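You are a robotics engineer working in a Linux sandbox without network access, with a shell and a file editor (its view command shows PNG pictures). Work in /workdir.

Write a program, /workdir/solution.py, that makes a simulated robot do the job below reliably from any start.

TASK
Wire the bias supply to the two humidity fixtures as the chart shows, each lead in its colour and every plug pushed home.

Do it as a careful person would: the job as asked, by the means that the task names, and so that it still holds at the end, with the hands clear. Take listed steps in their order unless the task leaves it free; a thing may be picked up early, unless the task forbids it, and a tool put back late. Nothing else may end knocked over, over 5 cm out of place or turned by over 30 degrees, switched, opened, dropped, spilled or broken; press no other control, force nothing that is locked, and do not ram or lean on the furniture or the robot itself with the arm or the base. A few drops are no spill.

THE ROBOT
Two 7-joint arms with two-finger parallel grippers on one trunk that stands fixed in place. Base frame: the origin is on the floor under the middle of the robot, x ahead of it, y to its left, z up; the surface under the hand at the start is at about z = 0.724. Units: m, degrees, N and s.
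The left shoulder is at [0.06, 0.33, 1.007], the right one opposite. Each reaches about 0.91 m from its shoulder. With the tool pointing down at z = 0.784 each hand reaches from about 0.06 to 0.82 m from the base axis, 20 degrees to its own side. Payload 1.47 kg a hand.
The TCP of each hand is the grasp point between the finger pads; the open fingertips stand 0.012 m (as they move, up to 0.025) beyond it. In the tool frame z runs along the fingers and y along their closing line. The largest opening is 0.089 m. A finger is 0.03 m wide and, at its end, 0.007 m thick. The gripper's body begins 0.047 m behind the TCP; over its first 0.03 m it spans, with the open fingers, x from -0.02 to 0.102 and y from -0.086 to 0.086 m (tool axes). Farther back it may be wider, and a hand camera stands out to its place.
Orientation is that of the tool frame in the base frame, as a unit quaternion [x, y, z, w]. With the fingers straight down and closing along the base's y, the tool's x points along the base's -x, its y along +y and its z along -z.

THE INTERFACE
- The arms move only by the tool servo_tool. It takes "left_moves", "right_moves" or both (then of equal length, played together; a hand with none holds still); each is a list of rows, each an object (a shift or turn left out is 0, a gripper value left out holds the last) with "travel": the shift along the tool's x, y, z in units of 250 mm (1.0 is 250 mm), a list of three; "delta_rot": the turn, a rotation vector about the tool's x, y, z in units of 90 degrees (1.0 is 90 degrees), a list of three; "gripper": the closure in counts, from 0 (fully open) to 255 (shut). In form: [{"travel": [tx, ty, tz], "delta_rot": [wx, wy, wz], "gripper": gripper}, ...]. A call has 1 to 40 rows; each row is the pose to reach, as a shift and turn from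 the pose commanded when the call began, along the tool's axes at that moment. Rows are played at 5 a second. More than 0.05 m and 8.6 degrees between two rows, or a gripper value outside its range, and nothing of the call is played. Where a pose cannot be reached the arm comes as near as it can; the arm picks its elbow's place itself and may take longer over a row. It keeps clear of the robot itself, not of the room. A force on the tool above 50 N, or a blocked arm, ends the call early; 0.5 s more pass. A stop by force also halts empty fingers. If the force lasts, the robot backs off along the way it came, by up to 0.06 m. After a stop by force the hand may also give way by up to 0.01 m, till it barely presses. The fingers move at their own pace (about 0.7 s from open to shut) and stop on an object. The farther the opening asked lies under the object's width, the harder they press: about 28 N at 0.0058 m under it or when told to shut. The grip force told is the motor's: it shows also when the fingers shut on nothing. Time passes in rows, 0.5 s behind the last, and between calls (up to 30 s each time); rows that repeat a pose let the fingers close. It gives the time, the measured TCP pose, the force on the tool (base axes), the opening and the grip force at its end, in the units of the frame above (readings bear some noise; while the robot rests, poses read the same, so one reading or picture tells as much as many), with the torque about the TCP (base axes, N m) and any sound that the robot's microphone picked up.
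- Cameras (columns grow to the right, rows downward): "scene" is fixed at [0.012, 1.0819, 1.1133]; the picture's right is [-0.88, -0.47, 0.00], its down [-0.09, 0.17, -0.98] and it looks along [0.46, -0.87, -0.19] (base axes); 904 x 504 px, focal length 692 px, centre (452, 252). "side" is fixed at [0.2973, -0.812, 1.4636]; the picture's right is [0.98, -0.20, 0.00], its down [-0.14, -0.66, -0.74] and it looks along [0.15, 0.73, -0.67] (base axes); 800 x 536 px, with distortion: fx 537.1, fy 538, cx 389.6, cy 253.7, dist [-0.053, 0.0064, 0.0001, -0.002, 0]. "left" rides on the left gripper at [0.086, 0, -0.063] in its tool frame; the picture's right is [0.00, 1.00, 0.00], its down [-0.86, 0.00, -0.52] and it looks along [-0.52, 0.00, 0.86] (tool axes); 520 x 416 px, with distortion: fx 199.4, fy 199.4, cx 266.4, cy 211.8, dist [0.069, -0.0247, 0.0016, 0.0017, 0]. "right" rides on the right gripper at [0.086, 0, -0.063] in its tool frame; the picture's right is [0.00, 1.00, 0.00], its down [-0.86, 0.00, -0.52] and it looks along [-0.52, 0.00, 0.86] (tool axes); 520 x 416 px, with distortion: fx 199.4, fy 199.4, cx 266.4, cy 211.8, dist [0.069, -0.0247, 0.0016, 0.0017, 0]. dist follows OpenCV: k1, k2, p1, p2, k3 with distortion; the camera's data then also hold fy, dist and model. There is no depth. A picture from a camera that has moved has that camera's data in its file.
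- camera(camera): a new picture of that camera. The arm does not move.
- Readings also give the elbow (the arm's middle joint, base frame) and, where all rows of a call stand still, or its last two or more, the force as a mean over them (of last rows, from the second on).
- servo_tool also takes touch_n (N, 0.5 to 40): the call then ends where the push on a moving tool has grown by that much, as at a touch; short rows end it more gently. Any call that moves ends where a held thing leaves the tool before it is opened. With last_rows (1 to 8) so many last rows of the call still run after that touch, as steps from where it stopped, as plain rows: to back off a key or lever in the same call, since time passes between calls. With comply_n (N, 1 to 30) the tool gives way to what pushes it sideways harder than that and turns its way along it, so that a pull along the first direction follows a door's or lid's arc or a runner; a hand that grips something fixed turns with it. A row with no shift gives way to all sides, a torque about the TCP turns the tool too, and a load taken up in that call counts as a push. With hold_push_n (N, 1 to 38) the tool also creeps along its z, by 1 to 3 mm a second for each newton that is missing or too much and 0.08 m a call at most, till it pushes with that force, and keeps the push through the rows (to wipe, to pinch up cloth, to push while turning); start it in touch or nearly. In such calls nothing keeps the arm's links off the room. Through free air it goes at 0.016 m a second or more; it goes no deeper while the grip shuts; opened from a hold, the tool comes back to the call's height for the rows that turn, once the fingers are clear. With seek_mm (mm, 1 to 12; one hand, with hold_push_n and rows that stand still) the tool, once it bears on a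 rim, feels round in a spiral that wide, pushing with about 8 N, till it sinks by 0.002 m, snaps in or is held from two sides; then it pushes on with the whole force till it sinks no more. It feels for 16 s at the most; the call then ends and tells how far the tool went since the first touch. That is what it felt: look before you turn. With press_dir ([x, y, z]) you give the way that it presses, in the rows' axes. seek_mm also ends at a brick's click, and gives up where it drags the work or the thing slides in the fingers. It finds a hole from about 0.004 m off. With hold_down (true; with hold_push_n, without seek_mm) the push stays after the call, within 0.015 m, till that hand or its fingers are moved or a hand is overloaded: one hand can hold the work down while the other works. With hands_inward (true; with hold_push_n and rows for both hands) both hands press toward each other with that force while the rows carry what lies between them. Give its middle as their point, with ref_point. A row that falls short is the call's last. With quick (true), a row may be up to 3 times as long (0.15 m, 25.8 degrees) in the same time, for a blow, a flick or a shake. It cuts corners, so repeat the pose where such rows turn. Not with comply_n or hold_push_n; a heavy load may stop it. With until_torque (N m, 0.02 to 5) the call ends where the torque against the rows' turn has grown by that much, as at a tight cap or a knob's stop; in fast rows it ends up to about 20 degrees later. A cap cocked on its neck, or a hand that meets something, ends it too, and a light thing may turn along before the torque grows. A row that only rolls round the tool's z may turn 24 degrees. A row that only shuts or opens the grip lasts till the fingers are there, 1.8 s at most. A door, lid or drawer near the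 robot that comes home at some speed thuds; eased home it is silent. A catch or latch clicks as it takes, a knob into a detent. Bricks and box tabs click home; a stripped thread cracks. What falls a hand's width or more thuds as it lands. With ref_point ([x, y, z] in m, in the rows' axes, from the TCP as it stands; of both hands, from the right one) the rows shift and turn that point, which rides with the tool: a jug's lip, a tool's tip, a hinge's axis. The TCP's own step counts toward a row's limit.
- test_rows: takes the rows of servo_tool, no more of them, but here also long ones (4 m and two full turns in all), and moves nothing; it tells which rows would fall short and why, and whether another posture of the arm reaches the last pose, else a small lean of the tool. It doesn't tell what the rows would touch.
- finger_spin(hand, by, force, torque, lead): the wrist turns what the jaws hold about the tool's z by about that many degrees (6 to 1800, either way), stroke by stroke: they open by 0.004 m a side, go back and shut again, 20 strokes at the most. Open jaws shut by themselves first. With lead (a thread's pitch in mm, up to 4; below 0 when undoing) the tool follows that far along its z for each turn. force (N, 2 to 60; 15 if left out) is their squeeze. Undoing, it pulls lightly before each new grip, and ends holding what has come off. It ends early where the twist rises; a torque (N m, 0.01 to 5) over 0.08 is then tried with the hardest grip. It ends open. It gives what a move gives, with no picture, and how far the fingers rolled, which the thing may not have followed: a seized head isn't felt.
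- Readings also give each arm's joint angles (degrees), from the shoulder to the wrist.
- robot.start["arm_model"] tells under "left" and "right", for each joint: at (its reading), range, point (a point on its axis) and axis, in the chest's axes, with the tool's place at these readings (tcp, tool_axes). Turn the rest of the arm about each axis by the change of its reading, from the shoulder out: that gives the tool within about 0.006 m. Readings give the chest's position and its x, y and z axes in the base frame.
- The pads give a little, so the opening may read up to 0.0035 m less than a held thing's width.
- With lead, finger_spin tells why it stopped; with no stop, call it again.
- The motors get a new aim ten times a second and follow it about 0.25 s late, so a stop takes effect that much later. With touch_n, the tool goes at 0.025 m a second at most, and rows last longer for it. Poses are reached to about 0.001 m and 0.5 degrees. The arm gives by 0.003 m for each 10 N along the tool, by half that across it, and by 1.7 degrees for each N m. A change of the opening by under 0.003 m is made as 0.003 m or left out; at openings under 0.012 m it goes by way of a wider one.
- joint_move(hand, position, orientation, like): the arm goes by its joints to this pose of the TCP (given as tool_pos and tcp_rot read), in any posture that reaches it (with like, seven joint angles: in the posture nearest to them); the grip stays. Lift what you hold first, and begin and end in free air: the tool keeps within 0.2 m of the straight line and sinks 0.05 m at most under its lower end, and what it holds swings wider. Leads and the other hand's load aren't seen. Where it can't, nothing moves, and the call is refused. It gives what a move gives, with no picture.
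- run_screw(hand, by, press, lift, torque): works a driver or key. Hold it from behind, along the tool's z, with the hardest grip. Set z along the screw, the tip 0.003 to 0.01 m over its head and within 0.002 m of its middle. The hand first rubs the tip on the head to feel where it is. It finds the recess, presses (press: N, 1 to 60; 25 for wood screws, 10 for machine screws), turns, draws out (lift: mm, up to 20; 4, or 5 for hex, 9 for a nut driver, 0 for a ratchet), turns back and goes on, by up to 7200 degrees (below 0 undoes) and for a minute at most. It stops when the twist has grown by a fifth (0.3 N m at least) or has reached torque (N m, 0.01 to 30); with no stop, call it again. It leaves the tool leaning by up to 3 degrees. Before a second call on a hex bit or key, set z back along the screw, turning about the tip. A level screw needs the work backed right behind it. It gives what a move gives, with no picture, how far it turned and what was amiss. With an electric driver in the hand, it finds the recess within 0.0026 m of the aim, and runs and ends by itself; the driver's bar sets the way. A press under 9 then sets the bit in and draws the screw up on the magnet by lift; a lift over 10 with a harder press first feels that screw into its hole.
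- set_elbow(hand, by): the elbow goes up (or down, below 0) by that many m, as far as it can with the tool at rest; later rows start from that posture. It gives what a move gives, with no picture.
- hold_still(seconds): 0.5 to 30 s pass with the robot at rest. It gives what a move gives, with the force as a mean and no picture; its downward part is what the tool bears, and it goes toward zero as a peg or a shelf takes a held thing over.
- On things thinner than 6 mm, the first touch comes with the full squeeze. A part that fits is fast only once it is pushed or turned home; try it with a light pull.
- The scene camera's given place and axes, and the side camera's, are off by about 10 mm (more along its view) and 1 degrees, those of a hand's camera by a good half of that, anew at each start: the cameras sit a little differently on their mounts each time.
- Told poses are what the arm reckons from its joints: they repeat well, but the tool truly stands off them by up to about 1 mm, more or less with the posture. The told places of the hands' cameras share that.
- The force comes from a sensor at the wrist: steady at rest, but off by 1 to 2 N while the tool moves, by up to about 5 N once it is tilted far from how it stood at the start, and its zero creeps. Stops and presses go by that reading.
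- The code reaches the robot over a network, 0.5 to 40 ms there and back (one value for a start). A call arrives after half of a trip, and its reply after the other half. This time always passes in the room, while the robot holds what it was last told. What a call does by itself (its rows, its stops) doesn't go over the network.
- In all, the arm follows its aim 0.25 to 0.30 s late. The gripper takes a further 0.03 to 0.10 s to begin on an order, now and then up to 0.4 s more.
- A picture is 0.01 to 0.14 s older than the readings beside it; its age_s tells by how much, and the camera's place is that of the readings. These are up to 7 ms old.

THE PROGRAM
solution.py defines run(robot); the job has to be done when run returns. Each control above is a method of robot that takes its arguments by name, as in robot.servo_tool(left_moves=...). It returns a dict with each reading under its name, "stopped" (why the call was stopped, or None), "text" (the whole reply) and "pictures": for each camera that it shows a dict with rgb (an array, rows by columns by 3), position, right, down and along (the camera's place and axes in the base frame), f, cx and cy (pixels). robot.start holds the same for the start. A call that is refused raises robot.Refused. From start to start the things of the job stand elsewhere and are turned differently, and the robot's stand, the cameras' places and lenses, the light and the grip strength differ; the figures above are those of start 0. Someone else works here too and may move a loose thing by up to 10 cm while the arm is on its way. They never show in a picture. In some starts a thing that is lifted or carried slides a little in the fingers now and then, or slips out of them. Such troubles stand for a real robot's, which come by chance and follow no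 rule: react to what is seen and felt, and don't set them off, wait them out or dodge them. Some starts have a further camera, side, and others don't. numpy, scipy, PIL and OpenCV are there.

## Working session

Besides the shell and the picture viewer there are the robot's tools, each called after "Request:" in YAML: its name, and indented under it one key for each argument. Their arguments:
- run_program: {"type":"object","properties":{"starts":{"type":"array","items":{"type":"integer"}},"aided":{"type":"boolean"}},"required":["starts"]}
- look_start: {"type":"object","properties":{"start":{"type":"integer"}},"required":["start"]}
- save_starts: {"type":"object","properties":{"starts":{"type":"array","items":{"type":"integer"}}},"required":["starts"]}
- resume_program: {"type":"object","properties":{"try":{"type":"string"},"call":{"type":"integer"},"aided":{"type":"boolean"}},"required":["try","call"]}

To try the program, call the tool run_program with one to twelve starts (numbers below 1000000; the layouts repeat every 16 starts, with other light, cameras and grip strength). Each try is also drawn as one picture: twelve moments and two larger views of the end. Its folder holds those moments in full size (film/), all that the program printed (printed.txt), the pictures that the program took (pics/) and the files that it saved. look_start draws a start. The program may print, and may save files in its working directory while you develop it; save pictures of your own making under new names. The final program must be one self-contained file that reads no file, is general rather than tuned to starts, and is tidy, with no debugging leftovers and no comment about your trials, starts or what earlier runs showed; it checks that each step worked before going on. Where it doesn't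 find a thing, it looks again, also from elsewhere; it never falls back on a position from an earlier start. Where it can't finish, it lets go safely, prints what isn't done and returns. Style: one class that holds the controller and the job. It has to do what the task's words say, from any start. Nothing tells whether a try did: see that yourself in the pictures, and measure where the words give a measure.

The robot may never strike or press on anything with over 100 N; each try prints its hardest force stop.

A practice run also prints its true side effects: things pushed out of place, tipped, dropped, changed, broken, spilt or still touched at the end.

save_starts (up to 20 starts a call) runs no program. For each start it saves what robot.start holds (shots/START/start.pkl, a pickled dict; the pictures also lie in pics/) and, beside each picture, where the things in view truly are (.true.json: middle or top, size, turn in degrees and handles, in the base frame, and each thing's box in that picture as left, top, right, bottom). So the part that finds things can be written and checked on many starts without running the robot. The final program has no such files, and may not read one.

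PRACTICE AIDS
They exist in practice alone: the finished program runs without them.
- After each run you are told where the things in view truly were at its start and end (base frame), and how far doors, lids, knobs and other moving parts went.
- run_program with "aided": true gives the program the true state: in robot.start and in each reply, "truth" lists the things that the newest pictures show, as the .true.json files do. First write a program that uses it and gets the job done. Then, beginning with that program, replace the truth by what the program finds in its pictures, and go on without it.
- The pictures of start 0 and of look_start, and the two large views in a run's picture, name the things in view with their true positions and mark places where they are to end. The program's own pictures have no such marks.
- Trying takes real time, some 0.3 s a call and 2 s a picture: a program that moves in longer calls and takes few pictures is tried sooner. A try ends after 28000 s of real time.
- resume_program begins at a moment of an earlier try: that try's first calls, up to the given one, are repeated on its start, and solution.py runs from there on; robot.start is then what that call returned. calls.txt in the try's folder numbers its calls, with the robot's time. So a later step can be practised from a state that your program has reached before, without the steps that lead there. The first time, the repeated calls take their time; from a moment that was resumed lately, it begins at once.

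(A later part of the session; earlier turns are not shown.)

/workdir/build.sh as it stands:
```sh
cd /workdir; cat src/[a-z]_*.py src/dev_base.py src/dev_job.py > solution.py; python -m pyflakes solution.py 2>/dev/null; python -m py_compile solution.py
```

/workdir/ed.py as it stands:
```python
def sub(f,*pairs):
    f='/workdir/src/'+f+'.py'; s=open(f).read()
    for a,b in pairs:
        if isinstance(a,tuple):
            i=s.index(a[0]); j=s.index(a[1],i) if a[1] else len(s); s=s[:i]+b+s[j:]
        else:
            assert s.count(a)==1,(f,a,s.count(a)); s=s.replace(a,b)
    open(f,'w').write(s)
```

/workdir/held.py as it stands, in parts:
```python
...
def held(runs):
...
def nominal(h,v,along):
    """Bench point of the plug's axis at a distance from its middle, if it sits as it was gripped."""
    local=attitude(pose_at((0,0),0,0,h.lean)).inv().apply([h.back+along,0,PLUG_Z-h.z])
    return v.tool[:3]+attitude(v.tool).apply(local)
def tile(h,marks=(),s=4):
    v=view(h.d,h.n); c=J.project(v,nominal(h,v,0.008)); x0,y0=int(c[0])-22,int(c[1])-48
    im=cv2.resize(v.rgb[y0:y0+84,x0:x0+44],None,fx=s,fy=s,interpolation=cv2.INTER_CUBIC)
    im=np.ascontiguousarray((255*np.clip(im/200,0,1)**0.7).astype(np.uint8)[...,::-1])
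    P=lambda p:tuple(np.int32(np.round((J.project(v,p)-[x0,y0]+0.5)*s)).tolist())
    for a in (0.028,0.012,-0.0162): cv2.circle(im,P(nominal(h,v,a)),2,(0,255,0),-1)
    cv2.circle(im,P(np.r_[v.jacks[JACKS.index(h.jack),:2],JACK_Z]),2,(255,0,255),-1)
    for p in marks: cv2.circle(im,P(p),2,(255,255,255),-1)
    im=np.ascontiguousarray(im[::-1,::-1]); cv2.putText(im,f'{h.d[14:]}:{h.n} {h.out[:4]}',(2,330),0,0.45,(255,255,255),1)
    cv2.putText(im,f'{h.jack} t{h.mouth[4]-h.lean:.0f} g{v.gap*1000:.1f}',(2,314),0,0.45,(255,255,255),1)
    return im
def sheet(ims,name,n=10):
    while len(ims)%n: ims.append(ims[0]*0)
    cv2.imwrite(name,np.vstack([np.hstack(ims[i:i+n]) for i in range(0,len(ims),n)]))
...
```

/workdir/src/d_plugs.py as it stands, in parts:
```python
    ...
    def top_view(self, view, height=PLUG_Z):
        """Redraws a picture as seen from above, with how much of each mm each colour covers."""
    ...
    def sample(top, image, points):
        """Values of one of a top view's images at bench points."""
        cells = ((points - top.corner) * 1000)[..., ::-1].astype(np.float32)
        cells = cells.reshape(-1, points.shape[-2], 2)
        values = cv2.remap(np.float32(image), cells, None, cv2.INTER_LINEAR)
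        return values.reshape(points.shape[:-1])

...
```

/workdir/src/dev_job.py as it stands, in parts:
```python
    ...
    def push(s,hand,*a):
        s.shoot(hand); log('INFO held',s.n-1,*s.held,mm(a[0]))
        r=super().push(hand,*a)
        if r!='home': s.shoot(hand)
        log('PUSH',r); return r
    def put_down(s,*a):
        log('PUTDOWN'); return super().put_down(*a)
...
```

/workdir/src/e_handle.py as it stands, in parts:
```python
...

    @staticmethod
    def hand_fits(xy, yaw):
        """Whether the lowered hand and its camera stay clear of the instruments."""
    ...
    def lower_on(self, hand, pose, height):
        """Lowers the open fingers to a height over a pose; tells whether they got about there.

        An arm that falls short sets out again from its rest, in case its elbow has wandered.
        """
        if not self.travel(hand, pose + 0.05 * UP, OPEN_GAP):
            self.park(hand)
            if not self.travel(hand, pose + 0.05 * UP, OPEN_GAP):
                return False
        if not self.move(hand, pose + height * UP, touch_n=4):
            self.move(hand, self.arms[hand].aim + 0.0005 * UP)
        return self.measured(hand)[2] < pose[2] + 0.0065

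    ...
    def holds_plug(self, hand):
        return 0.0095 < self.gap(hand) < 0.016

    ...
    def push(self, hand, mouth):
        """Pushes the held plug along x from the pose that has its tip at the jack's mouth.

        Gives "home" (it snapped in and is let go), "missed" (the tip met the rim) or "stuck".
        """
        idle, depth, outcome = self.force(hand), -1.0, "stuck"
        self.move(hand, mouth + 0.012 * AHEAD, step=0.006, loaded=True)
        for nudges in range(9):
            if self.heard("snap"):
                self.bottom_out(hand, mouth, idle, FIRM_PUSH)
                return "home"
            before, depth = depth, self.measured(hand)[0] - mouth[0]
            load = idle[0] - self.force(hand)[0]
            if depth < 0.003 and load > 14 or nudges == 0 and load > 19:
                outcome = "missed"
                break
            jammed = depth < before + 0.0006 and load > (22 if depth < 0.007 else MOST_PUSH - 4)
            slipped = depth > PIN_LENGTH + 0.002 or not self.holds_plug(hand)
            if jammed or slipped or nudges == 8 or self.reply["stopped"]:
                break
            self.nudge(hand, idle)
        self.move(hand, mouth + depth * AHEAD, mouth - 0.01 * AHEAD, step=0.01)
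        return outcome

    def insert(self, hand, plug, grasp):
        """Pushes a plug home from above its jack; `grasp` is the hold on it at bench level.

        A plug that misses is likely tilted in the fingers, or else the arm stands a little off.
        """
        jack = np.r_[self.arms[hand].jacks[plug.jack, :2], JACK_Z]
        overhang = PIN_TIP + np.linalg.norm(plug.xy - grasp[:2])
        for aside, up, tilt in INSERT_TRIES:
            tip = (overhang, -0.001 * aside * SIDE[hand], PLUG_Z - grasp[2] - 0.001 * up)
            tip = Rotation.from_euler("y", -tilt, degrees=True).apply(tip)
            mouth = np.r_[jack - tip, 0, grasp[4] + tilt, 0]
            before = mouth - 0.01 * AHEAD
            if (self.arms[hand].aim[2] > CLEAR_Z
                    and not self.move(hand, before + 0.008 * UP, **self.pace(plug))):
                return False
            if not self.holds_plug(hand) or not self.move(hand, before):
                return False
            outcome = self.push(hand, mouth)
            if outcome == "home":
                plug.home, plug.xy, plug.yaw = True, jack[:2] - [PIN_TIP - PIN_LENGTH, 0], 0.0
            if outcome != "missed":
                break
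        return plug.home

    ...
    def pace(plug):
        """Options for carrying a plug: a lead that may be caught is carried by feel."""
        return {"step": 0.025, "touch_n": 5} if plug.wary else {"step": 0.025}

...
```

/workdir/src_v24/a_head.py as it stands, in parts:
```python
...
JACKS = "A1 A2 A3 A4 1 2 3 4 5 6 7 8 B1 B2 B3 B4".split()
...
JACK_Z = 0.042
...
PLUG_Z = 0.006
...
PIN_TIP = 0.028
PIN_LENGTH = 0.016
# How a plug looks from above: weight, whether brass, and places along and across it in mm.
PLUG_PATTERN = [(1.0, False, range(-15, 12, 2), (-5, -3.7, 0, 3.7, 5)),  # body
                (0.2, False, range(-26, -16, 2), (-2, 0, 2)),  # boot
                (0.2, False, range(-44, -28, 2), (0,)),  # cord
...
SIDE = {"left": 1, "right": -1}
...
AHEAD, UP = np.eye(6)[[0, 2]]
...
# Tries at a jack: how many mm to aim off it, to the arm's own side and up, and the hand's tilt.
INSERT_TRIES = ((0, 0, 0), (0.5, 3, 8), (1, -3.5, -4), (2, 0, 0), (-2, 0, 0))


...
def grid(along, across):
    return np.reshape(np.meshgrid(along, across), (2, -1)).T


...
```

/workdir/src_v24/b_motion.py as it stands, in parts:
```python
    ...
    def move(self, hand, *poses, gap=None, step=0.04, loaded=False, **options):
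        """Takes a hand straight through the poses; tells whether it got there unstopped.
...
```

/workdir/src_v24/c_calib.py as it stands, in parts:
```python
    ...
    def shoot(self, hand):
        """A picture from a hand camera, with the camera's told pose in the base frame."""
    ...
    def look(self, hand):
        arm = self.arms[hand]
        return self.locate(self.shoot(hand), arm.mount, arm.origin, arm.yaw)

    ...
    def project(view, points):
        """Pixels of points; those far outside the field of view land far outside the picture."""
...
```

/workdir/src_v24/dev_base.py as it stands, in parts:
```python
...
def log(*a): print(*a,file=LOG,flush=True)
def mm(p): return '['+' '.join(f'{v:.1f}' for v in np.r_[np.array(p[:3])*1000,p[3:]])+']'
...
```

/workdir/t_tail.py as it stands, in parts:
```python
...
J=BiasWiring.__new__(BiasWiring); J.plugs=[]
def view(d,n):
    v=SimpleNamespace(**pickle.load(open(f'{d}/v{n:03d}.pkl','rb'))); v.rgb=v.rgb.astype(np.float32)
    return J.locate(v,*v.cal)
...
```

View /workdir/held.png

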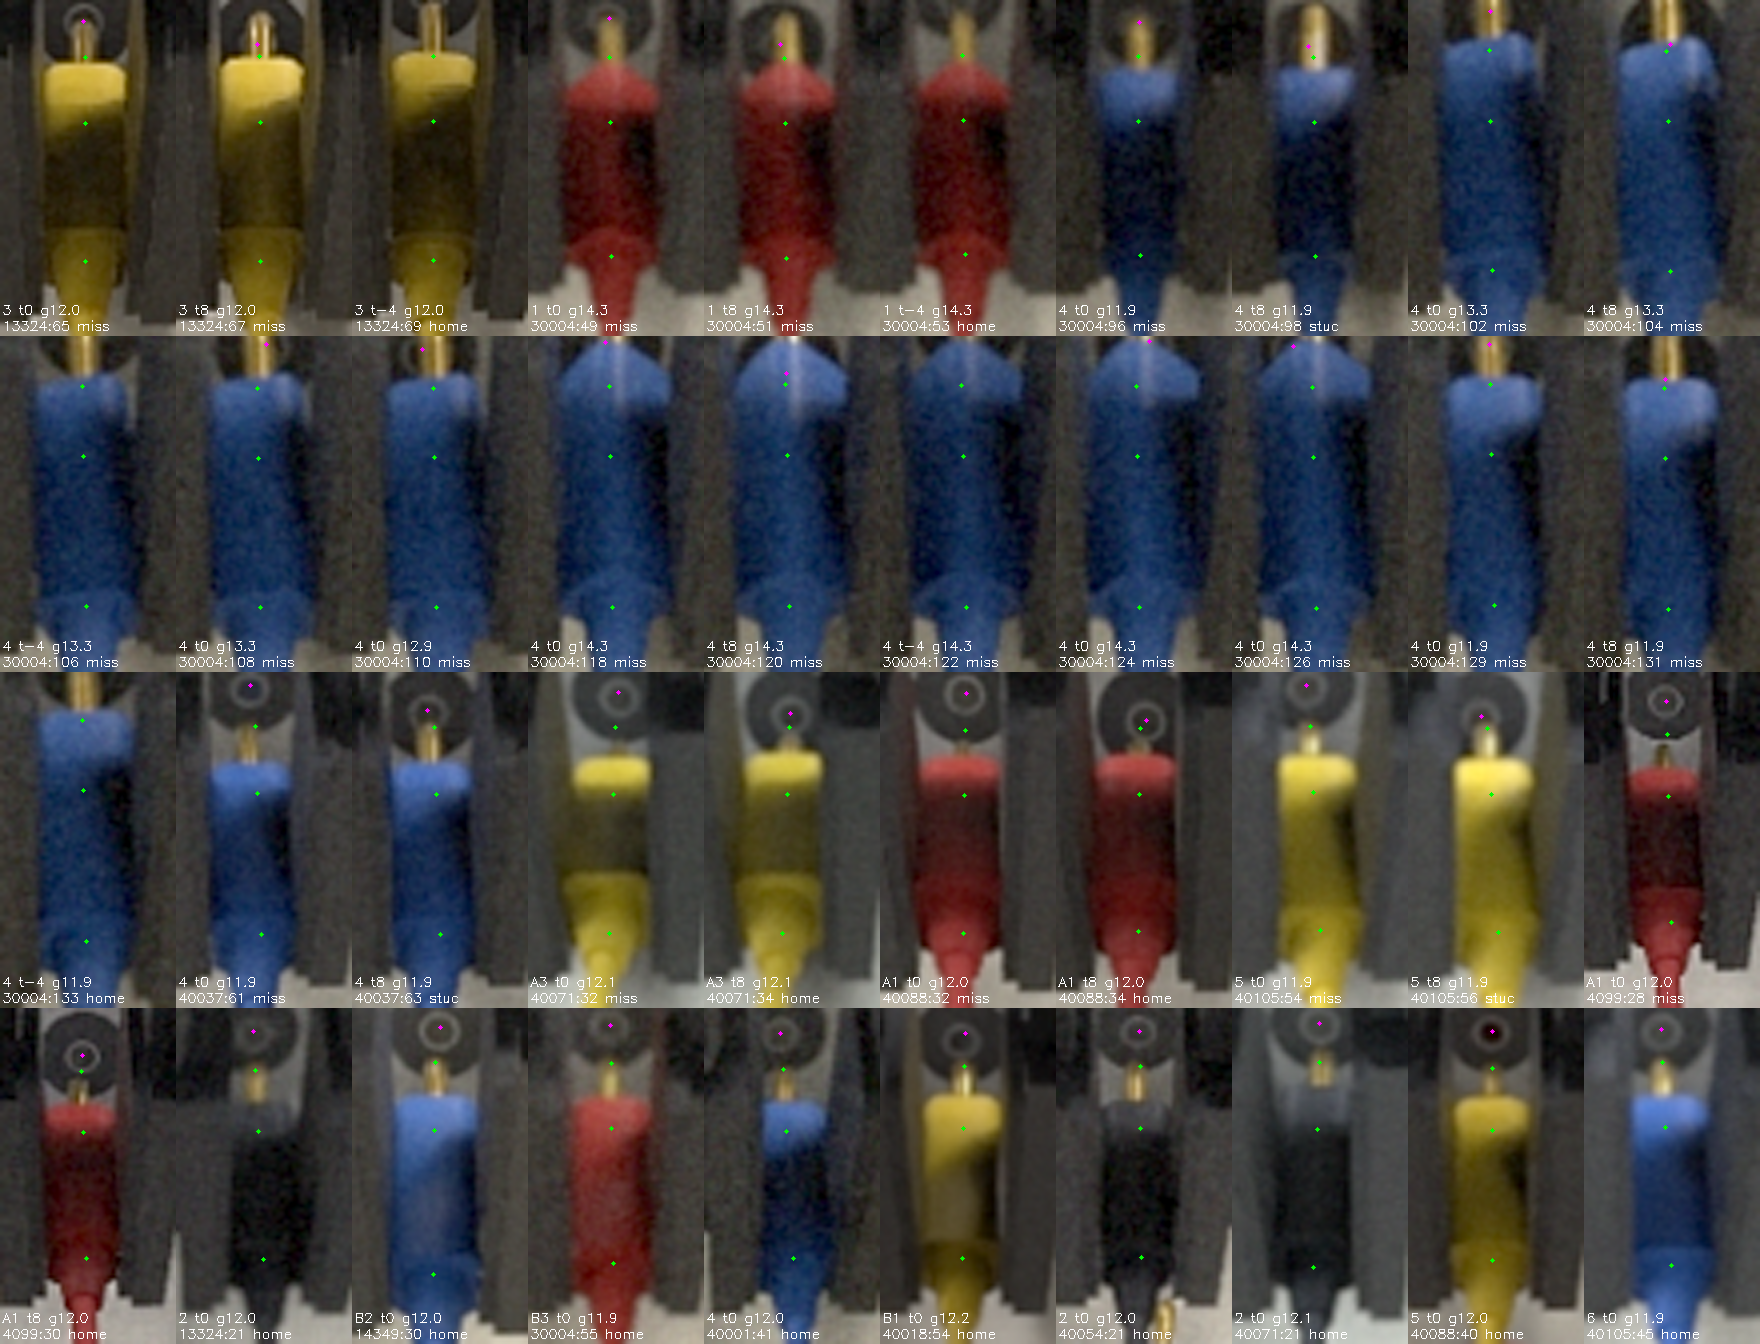

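```bash
cd /workdir && cat > held2.py <<'EOF'
from held import *
H=held(['026']); rows=[]; ims=[]
for i,h in enumerate(H):
    v=view(h.d,h.n); tip=nominal(h,v,0.028); top=J.top_view(v,tip[2])
    along=0.0005*np.arange(-30,60); across=0.0005*np.arange(-10,11)
    b=J.sample(top,top.cover['brass'],tip[:2]+grid(along,across).reshape(len(across),len(along),2))
    prof=ndimage.uniform_filter(b,(4,2)).max(0)
    k=np.flatnonzero(prof>0.4); h.dx=along[k[-1]]*1000 if len(k) else np.nan
    h.slope=top.eye[2]/(tip[0]-top.eye[0]); h.first=H[i-1].out!='missed'; h.b=b
    if h.out!='home' or not h.first or not abs(h.dx)<3.1:
        print(h.d[14:],h.n,h.colour,h.jack,'t',round(h.mouth[4]-h.lean),'z',h.z,'dx',h.dx,'sl',round(h.slope,2),h.out,'depth',round(12+h.err[0][0],1),'F',h.F[0])
g=np.array([h.dx for h in H if h.out=='home' and h.first]); print(len(g),np.isnan(g).sum(),np.nanpercentile(g,[0,2,10,50,90,98,100]))
for d in sorted({h.d for h in H}): print(d[14:],[h.dx for h in H if h.d==d and h.first].__repr__().replace('np.float64','').replace('(','').replace(')',''))
EOF
python held2.py
```

```text
13324 21 black 2 t 0 z 0.0267 dx nan sl 0.74 home depth 9.9 F [-6.   3.3  2.3]
13324 23 black A2 t 0 z 0.0262 dx nan sl 0.73 home depth 9.8 F [-7.2  2.6  3. ]
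13324 32 yellow A3 t 0 z 0.027 dx -4.500000000000001 sl 0.74 home depth 10.0 F [-4.7  2.1  2.3]
13324 37 red 1 t 0 z 0.0268 dx -4.0 sl 0.73 home depth 9.5 F [-5.4  2.5  1.1]
13324 40 red A1 t 0 z 0.0267 dx nan sl 0.73 home depth 10.9 F [-4.4  2.3  1.9]
13324 62 yellow B1 t 0 z 0.0266 dx 5.5 sl 0.66 home depth 9.7 F [-5.9 -0.8 -1.1]
13324 65 yellow 3 t 0 z 0.0263 dx 10.0 sl 0.65 missed depth -0.1 F [-25.2  -5.3   5.2]
13324 67 yellow 3 t 8 z 0.0263 dx 15.5 sl 0.48 missed depth 1.9 F [-21.2  -5.7   3.4]
13324 69 yellow 3 t -4 z 0.0263 dx 13.000000000000002 sl 0.76 home depth 7.3 F [-6.2 -1.1 -3. ]
14349 24 black A2 t 0 z 0.0261 dx 4.0 sl 0.67 home depth 8.2 F [-6.8  1.6 -1.2]
14349 46 black 8 t 0 z 0.0269 dx 4.0 sl 0.67 home depth 9.0 F [-8.9  2.2  1.5]
14349 58 blue A4 t 0 z 0.0269 dx 13.000000000000002 sl 0.68 home depth 8.5 F [-7.2  2.5  2.5]
30004 49 red 1 t 0 z 0.0293 dx 11.5 sl 0.77 missed depth 1.0 F [-24.6  -5.9   4.7]
30004 51 red 1 t 8 z 0.0293 dx 16.0 sl 0.57 missed depth 2.3 F [-20.5  -5.1   3.4]
30004 53 red 1 t -4 z 0.0293 dx 11.0 sl 0.89 home depth 7.5 F [-5.2  0.1 -2.5]
30004 96 blue 4 t 0 z 0.0294 dx 11.5 sl 0.76 missed depth 1.5 F [-22.5  -4.4   2.3]
30004 98 blue 4 t 8 z 0.0294 dx 20.0 sl 0.57 stuck depth 3.9 F [-18.1  -3.8   2.3]
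30004 102 blue 4 t 0 z 0.0295 dx 20.5 sl 0.63 missed depth 0.9 F [-18.5   4.6   2.6]
30004 104 blue 4 t 8 z 0.0295 dx 26.5 sl 0.44 missed depth 2.9 F [-15.9   3.7   2.5]
30004 106 blue 4 t -4 z 0.0295 dx 17.5 sl 0.71 missed depth 0.8 F [-20.5   5.4   4.2]
30004 108 blue 4 t 0 z 0.0295 dx 20.5 sl 0.63 missed depth 1.4 F [-17.9   4.1   3.1]
30004 110 blue 4 t 0 z 0.0295 dx 21.0 sl 0.61 missed depth 1.1 F [-17.5   4.5   2.7]
30004 118 blue 4 t 0 z 0.0268 dx 29.500000000000004 sl 0.6 missed depth 0.0 F [-20.4   4.1   3.2]
30004 120 blue 4 t 8 z 0.0268 dx 29.500000000000004 sl 0.42 missed depth 2.2 F [-16.5   4.2   2.3]
30004 122 blue 4 t -4 z 0.0268 dx 26.5 sl 0.7 missed depth -0.5 F [-22.2   5.4   3.4]
30004 124 blue 4 t 0 z 0.0268 dx 29.500000000000004 sl 0.59 missed depth 0.6 F [-19.4   5.    3.1]
30004 126 blue 4 t 0 z 0.0268 dx 29.500000000000004 sl 0.6 missed depth 0.7 F [-20.4   4.6   2.5]
30004 129 blue 4 t 0 z 0.0261 dx 15.5 sl 0.59 missed depth -1.0 F [-22.7   4.9   4. ]
30004 131 blue 4 t 8 z 0.0261 dx 23.0 sl 0.41 missed depth 0.5 F [-19.5   4.9   2.5]
30004 133 blue 4 t -4 z 0.0261 dx 14.5 sl 0.68 home depth 5.7 F [-9.7  1.  -0.7]
40001 21 blue 6 t 0 z 0.0269 dx nan sl 0.73 home depth 10.4 F [-5.5 -1.2  2.7]
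40001 23 blue A4 t 0 z 0.0269 dx nan sl 0.72 home depth 10.4 F [-5.3 -1.4  1.8]
40001 26 black 2 t 0 z 0.0269 dx nan sl 0.72 home depth 9.6 F [-6.2 -0.8  0.7]
40001 28 black A2 t 0 z 0.0264 dx nan sl 0.64 home depth 9.5 F [-7.7  1.9  3.6]
40001 31 yellow A3 t 0 z 0.0272 dx -5.0 sl 0.64 home depth 10.0 F [-6.   1.5  3.1]
40001 33 yellow 5 t 0 z 0.0296 dx -6.0 sl 0.75 home depth 9.5 F [-5.5 -1.1  3.1]
40001 35 red 1 t 0 z 0.0264 dx -4.500000000000001 sl 0.64 home depth 10.1 F [-4.8  0.6  0.2]
40001 37 red A1 t 0 z 0.0256 dx -5.0 sl 0.63 home depth 9.6 F [-6.4  0.4  3.6]
40001 39 blue B2 t 0 z 0.0268 dx nan sl 0.72 home depth 9.5 F [-8.2  0.   3.8]
40001 41 blue 4 t 0 z 0.0268 dx nan sl 0.73 home depth 9.9 F [-5.1 -1.5  2.4]
40001 43 yellow 3 t 0 z 0.0277 dx -6.500000000000001 sl 0.74 home depth 10.1 F [-5.5 -0.8  2.2]
40001 45 yellow B1 t 0 z 0.0267 dx -6.500000000000001 sl 0.73 home depth 9.1 F [-6.3  0.2  2.7]
40001 48 red 7 t 0 z 0.0269 dx nan sl 0.73 home depth 9.5 F [-6.7 -1.3  2.7]
40001 50 red B3 t 0 z 0.0266 dx nan sl 0.72 home depth 9.6 F [-7.3 -0.7  2.8]
40001 52 black B4 t 0 z 0.0267 dx nan sl 0.73 home depth 8.8 F [-8.6  2.5  3.2]
40001 54 black 8 t 0 z 0.0265 dx nan sl 0.73 home depth 9.6 F [-6.5  1.1  2.6]
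40037 49 yellow 5 t 0 z 0.0291 dx 4.0 sl 0.5 home depth 7.5 F [-11.4   3.4   2.6]
40037 61 blue 4 t 0 z 0.0264 dx -3.0 sl 0.73 missed depth 2.0 F [-21.8  -9.9   8.1]
40037 63 blue 4 t 8 z 0.0264 dx 0.5 sl 0.54 stuck depth 6.3 F [-11.6  -4.9   1.6]
40054 25 black A2 t 0 z 0.0293 dx 5.5 sl 0.8 home depth 8.5 F [-5.8 -0.7 -2.6]
40071 32 yellow A3 t 0 z 0.0265 dx -6.0 sl 0.69 missed depth 2.5 F [-28.8   1.7  10.6]
40071 34 yellow A3 t 8 z 0.0265 dx -5.0 sl 0.51 home depth 9.3 F [-5.7 -0.4  0.4]
40088 32 red A1 t 0 z 0.026 dx nan sl 0.63 missed depth 1.6 F [-28.7   3.3   9. ]
40088 34 red A1 t 8 z 0.026 dx -5.5 sl 0.44 home depth 10.3 F [-4.   0.5  0.1]
40105 21 red B3 t 0 z 0.0265 dx nan sl 0.7 home depth 10.0 F [-7.7 -1.4  3. ]
40105 23 red 7 t 0 z 0.0268 dx nan sl 0.7 home depth 9.1 F [-6.8 -2.3  2.9]
40105 28 yellow B1 t 0 z 0.0289 dx -6.500000000000001 sl 0.72 home depth 9.6 F [-8.1 -1.3  2.5]
40105 35 blue B2 t 0 z 0.0267 dx nan sl 0.7 home depth 10.1 F [-5.4 -0.1  1.1]
40105 40 black B4 t 0 z 0.0267 dx nan sl 0.7 home depth 9.4 F [-9.3 -1.1  4. ]
40105 42 black 8 t 0 z 0.0271 dx nan sl 0.7 home depth 9.7 F [-7.1  0.   2.6]
40105 45 blue 6 t 0 z 0.0263 dx -4.500000000000001 sl 0.7 home depth 9.5 F [-6.2 -1.5  2.6]
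40105 52 blue A4 t 0 z 0.0264 dx nan sl 0.7 home depth 8.9 F [-4.8 -0.9  0.4]
40105 54 yellow 5 t 0 z 0.026 dx -4.500000000000001 sl 0.7 missed depth 1.6 F [-21.6  -4.9   8.9]
40105 56 yellow 5 t 8 z 0.026 dx -3.5 sl 0.51 stuck depth 6.3 F [-10.3  -1.4   0.8]
40105 59 yellow A3 t 0 z 0.0262 dx -5.5 sl 0.7 home depth 9.4 F [-4.9 -1.7  2. ]
40105 61 yellow 5 t 0 z 0.0263 dx -6.0 sl 0.69 home depth 9.4 F [-6.7 -1.2  3. ]
40123 25 blue 6 t 0 z 0.0268 dx -4.0 sl 0.74 home depth 10.2 F [-6.8 -1.6  2.8]
40123 54 black 8 t 0 z 0.0293 dx nan sl 0.76 home depth 9.1 F [-7.9 -1.1  2.3]
4099 28 red A1 t 0 z 0.0263 dx -4.500000000000001 sl 0.75 missed depth 2.4 F [-21.6   4.3  11.2]
4099 30 red A1 t 8 z 0.0263 dx -5.0 sl 0.55 home depth 10.2 F [-3.4 -0.4  0. ]
193 20 [-6.5 -6.  -2.   0.   1.5  4.  13. ]
13324 [nan, nan, 2.5, 0.0, -4.500000000000001, 1.0, -4.0, nan, 0.0, 0.5, 1.5, 0.5, 3.0, 0.0, 5.5, 10.0]
14349 [0.0, 4.0, 0.5, 1.0, 0.0, 0.5, 0.0, 1.5, -0.5, 0.0, 4.0, 1.0, 0.0, 13.000000000000002, 0.5, 1.0]
30004 [1.0, 0.5, 0.5, -0.5, -0.5, 0.0, 0.5, 11.5, 1.0, 2.0, -0.5, 0.0, 1.0, -0.5, 0.5, -1.5, 0.5, 1.0, 11.5, 20.5]
40001 [nan, nan, nan, nan, -5.0, -6.0, -4.500000000000001, -5.0, nan, nan, -6.500000000000001, -6.500000000000001, nan, nan, nan, nan]
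40018 [1.0, -0.5, 0.0, 0.0, 1.0, 0.0, 1.0, 1.0, 0.5, 0.5, -0.5, 0.5, 1.0, 2.0, 2.0, 0.5]
40037 [-1.0, -1.5, 0.0, 0.0, 4.0, -0.5, -0.5, -2.0, 0.0, -3.0, -0.5, 0.5, 0.0, 1.5, 0.0, -0.5, 0.0]
40054 [0.0, 5.5, 0.5, 0.5, -2.0, 0.0, 1.0, 0.0, 0.5, 0.0, -1.5, 0.0, 1.5, 0.5, 0.0, 0.0, 1.5, 1.0, 0.5]
40071 [-2.0, -0.5, 1.0, -1.0, -6.0, -2.0, 2.5, 3.0, 0.5, 0.5, 0.5, -0.5, 0.5, 1.0, 1.5, 1.0]
40088 [0.5, 1.0, 0.5, nan, 0.0, 0.5, -0.5, 0.5, 0.0, -0.5, 0.5, -1.0, 1.0, 0.5, 1.0, -0.5]
40105 [nan, nan, -6.500000000000001, 0.5, nan, -1.5, nan, nan, -4.500000000000001, -2.5, nan, -4.500000000000001, -5.5, -6.0, 0.0, 0.0, -0.5, -1.0]
40123 [-1.0, 1.0, -4.0, 2.5, 1.0, 0.0, 1.0, -3.0, -2.5, -1.0, -2.0, -0.5, 0.0, nan, -1.5, 1.5]
4099 [0.0, -4.500000000000001, 0.0, -1.0, -1.0, 0.0, 0.0, 0.5, 0.0, -1.0, -1.5, 2.0, -1.5, 0.0, -2.5, -1.0]
```

```bash
cd /workdir && cat > held3.py <<'EOF'
from held import *
H=held(['026']); want={('13324',21),('13324',40),('13324',32),('40001',21),('40001',26),('40001',31),('40001',48),('40105',21),('40105',40),('40105',59),('40105',54),('40123',54),('40088',32),('40071',32),('4099',28),('40037',61),('14349',58),('30004',118),('40018',54),('40054',21)}
ims=[];ys=[]
for h in H:
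    if (h.d[14:],h.n) not in want: continue
    v=view(h.d,h.n); tip=nominal(h,v,0.028)
    z,y=np.mgrid[44:-25:-1,18:-19:-1]*0.0005
    px=J.project(v,tip+np.dstack([0*y,y,z])).astype(np.float32)
    rgb=cv2.remap(v.rgb,px,None,cv2.INTER_LINEAR)
    im=np.ascontiguousarray(cv2.resize((255*np.clip(rgb/200,0,1)**0.7).astype(np.uint8)[...,::-1],None,fx=4,fy=4)); cv2.line(im,(0,178),(30,178),(0,255,0),1)
    cv2.putText(im,f'{h.d[14:]}:{h.n} {h.out[:4]}',(2,270),0,0.45,(255,255,255),1); ims.append(im)
    c=np.log((rgb[...,:2].min(2)+10)/(rgb[...,2]+10))
    ys.append(cv2.cvtColor(cv2.resize(np.uint8(np.clip(80+300*c,0,255)),None,fx=4,fy=4),cv2.COLOR_GRAY2BGR))
sheet([np.vstack(p) for p in zip(ims,ys)],'held.png')
EOF
python held3.py
```

```text
(no output)
```

View /workdir/held.png

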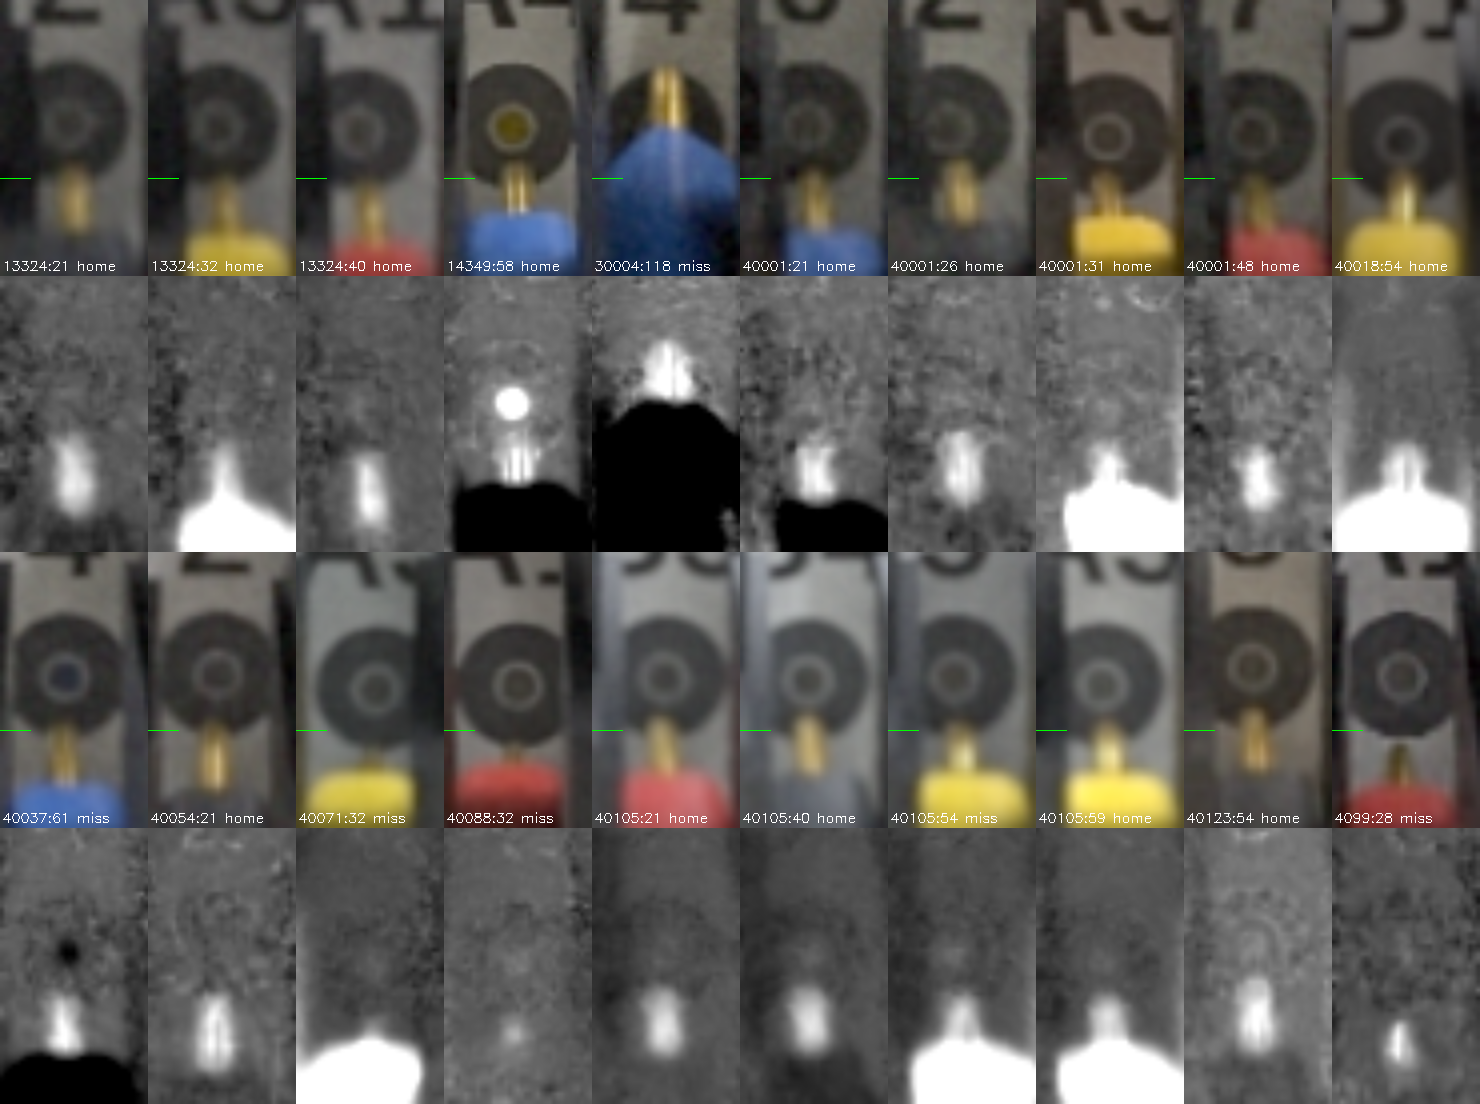

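```bash
cd /workdir && cp -r src src_v26 && python - <<'EOF'
from ed import sub
s=open('src/e_handle.py').read()
old=s[s.index('    def insert(self'):s.index('    @staticmethod\n    def pace')]
sub('e_handle', (old, '''    def tip_rise(self, view, tip):
        """How many mm above a point the brass tip of the held plug shows; 0 where it doesn't."""
        z, y = np.mgrid[-10:22:0.5, -4:4.5:0.5]
        pixels = self.project(view, tip + 0.001 * np.dstack([0 * y, y, z + TIP_ROUNDING]))
        rgb = cv2.remap(view.rgb, np.float32(pixels), None, cv2.INTER_LINEAR) + 10
        yellow = cv2.blur(np.log(rgb[..., :2].min(2) / rgb[..., 2]), (5, 3)).max(1)
        yellow -= np.median(yellow[-16:])
        beyond = np.flatnonzero((np.maximum.accumulate(yellow) > 0.2) & (yellow < 0.15))
        return z[beyond[0], 0] if len(beyond) else 0.0

    def insert(self, hand, plug, grasp):
        """Pushes a plug home from above its jack; `grasp` is the hold on it at bench level.

        A plug may sit tilted in the fingers, so the aim goes by where its tip is seen.
        """
        jack = np.r_[self.arms[hand].jacks[plug.jack, :2], JACK_Z]
        overhang = PIN_TIP + np.linalg.norm(plug.xy - grasp[:2])

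        def at_mouth(rise, aside=0, up=0, tilt=0):
            tilt = np.clip(tilt + np.interp(rise, *TILT_FOR_RISE), -4 - grasp[4], 10)
            tip = (overhang, -0.001 * aside * SIDE[hand], PLUG_Z - grasp[2] + 0.001 * (rise - up))
            tip = Rotation.from_euler("y", -tilt, degrees=True).apply(tip)
            return np.r_[jack - tip, 0, grasp[4] + tilt, 0]

        rise = 0.0
        if not self.move(hand, at_mouth(rise) - STANDOFF * AHEAD + 0.008 * UP, **self.pace(plug)):
            return False
        for aside, up, tilt in INSERT_TRIES:
            mouth = at_mouth(rise, aside, up, tilt)
            if not self.holds_plug(hand) or not self.move(hand, mouth - STANDOFF * AHEAD):
                return False
            tip = jack + [-STANDOFF, 0.001 * aside * SIDE[hand], 0.001 * up]
            off = self.tip_rise(self.look(hand), tip)
            if abs(off) > 2:
                rise += off
                mouth = at_mouth(rise, aside, up, tilt)
                if not self.move(hand, mouth - STANDOFF * AHEAD, touch_n=5):
                    return False
            outcome = self.push(hand, mouth)
            if outcome == "home":
                plug.home, plug.xy, plug.yaw = True, jack[:2] - [PIN_TIP - PIN_LENGTH, 0], 0.0
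            if outcome != "missed":
                break
        return plug.home

'''),
('''mouth + depth * AHEAD, mouth - 0.01 * AHEAD, step=0.01)''','''mouth + depth * AHEAD, mouth - STANDOFF * AHEAD, step=0.01)'''),
('''        if not self.move(hand, pose + height * UP, touch_n=4):
''','''        way = [pose + (height + 0.002 * steps) * UP for steps in (3, 2, 1, 0)]
        if not self.move(hand, *way, touch_n=4):
'''))
sub('a_head', ('''INSERT_TRIES = ((0, 0, 0), (0.5, 3, 8), (1, -3.5, -4), (2, 0, 0), (-2, 0, 0))
''','''INSERT_TRIES = ((0, 0, 0), (0.5, 2, 2), (1, -2.5, -2), (0.5, 3.5, 8), (2, 0, 0), (-2, 0, 0))
STANDOFF = 0.01
# By how many mm a held plug's tip stands too high: the tilt of the hand that levels the plug.
TILT_FOR_RISE = ((-4, 0, 14), (8, 0, -12))
'''),
('''PIN_LENGTH = 0.016
''','''PIN_LENGTH = 0.016
# How many mm above its axis the outline of a pin's tip shows from the hand camera.
TIP_ROUNDING = 1.5
'''))
EOF
cat > held4.py <<'EOF'
from held import *
H=held(sys.argv[1:])
for i,h in enumerate(H):
    v=view(h.d,h.n); h.first=H[i-1].out!='missed'
    h.r=J.tip_rise(v,nominal(h,v,0.028))
    h.r2=J.tip_rise(v,np.r_[v.jacks[JACKS.index(h.jack),:2],JACK_Z]-[0.01,0,0])
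for d in sorted({h.d for h in H}): print(d[14:],' '.join((f'{h.r2:g}' if h.first else f'>{h.r:g}')+('' if h.out=='home' else h.out[0]) for h in H if h.d==d))
g=np.array([(h.r,h.r2) for h in H if h.first and h.out=='home']); print(np.percentile(g,[0,2,16,50,84,98,100],axis=0).T)
EOF
python held4.py 026; for a in "40037 63" "40105 56"; do set -- $a; sh lg.sh 026_$1 "INFO held $2" 7 130; done
```

```text
13324 0 -1 0.5 2.5 0 0.5 0 -1 0.5 0 -0.5 -0.5 1 -1.5 3 5.5m >6m >8.5
14349 0 3 0 1 0.5 -1 -0.5 0.5 0.5 -1 1.5 1 0 1 0.5 -0.5
30004 0 0.5 0 -1 0 -0.5 0.5 6.5m >7m >8 0 1.5 -0.5 0.5 0.5 -1 1 -1 0 0.5 7m >8.5s 10m >8m >10m >10m >10m >13m >12m >14m >13.5m >13.5m >7m >7m >8
40001 0 0.5 2 0 0 -1 1 0 0.5 -0.5 0.5 0.5 0 0 1 -0.5
40018 0.5 -0.5 0 0 1 0.5 1 0.5 0 0 0 0 0.5 1.5 0.5 0.5
40037 -1 -2 0 0.5 2 -0.5 0 -1 0.5 -1m >0.5s -0.5 1 -0.5 1 0.5 0 0
40054 0 4 0 0.5 -1 0 0.5 0.5 0.5 -0.5 -1 0.5 1 0 0.5 -0.5 1.5 -0.5 -0.5
40071 1.5 1 1 -0.5 -3m >-2.5 -1 2 1.5 0 0.5 0 -0.5 0.5 1 1 0
40088 0 0 0.5 -4m >-3 1 0 -0.5 0 0.5 0.5 1 -1 1 0.5 1.5 -0.5
40105 0.5 0.5 0 0 0 -0.5 1 1 0.5 0 0.5 -0.5m >0.5s 0 0.5 0 0.5 0.5 -1
40123 -0.5 0.5 -1 1 0.5 0 0 1 -0.5 1 1 0.5 1 2 0.5 1.5
4099 0.5 -3m >-3 0 -1 -0.5 0.5 0.5 0.5 2 0.5 0 1 -0.5 0 -0.5 0.5
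[[-1.5  -1.5  -0.5   0.    0.5   2.    4.  ]
 [-2.   -1.   -0.5   0.5   1.    2.08  4.  ]]
INFO held 63 blue 4 0.008 0.0264 0 [-38.9 17.6 60.1 0 8 0]
  #394 r [-26.9 17.6 60.1 0 8 0] e[-5.7 -0.2 -2.2] gap 11.9/28 F [-11.6, -4.9, 1.6]   
  #395 r [-20.9 15.7 62.7 0 8.6 0] e[-11.2 1.7 -4.4] gap 11.9/28 F [-18.5, -4.6, 0]   
  #396 r [-14.9 13.9 64.6 0 9.2 0] e[-17.1 3.4 -6.3] gap 11.9/28 F [-29.3, -6.8, 1.5]   
  #397 r [-48.9 17.6 60.1 0 8 0] e[0.5 -0.7 -0.3] gap 11.9/28 F [0, 0, 0.2]   
  #399 view 64 right
PUSH stuck
PUTDOWN
INFO held 56 yellow 5 0.008 0.026 0 [-38.9 -18.5 59.8 0 8 0]
  #409 r [-26.9 -18.5 59.8 0 8 0] e[-5.7 0.3 -2.2] gap 11.9/28 F [-10.3, -1.4, 0.8]   
  #410 r [-20.9 -19.1 62 0 8.6 0] e[-11.3 0.8 -4.3] gap 11.9/28 F [-19.9, -2.8, 1.7]   
  #411 r [-14.9 -20.3 64.6 0 9.2 0] e[-17.2 2 -6.6] gap 11.9/28 F [-28.4, -2.6, -0.2]   
  #412 r [-48.9 -18.5 59.8 0 8 0] e[-0.4 -0 0.2] gap 11.9/28 F [-0.3, 0.4, 0.5]   
  #414 view 57 right
PUSH stuck
PUTDOWN
```

```bash
cd /workdir && python - <<'EOF'
from ed import sub
sub('dev_job', ('''        s.shoot(hand); log('INFO held',s.n-1,*s.held,mm(a[0]))
''','''        log('INFO held',s.n-1,*s.held,mm(a[0]))
'''),
('''    def put_down(s,*a):''','''    def tip_rise(s,*a):
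        r=super().tip_rise(*a); log(f'RISE{r:+g}' if abs(r)>2 else f'INFO rise {r}'); return r
    def put_down(s,*a):'''))
EOF
sh build.sh; timeout 500 python mock.py 0.2 014_100 2>&1 | tail -1
```

```text
014_100 12
```

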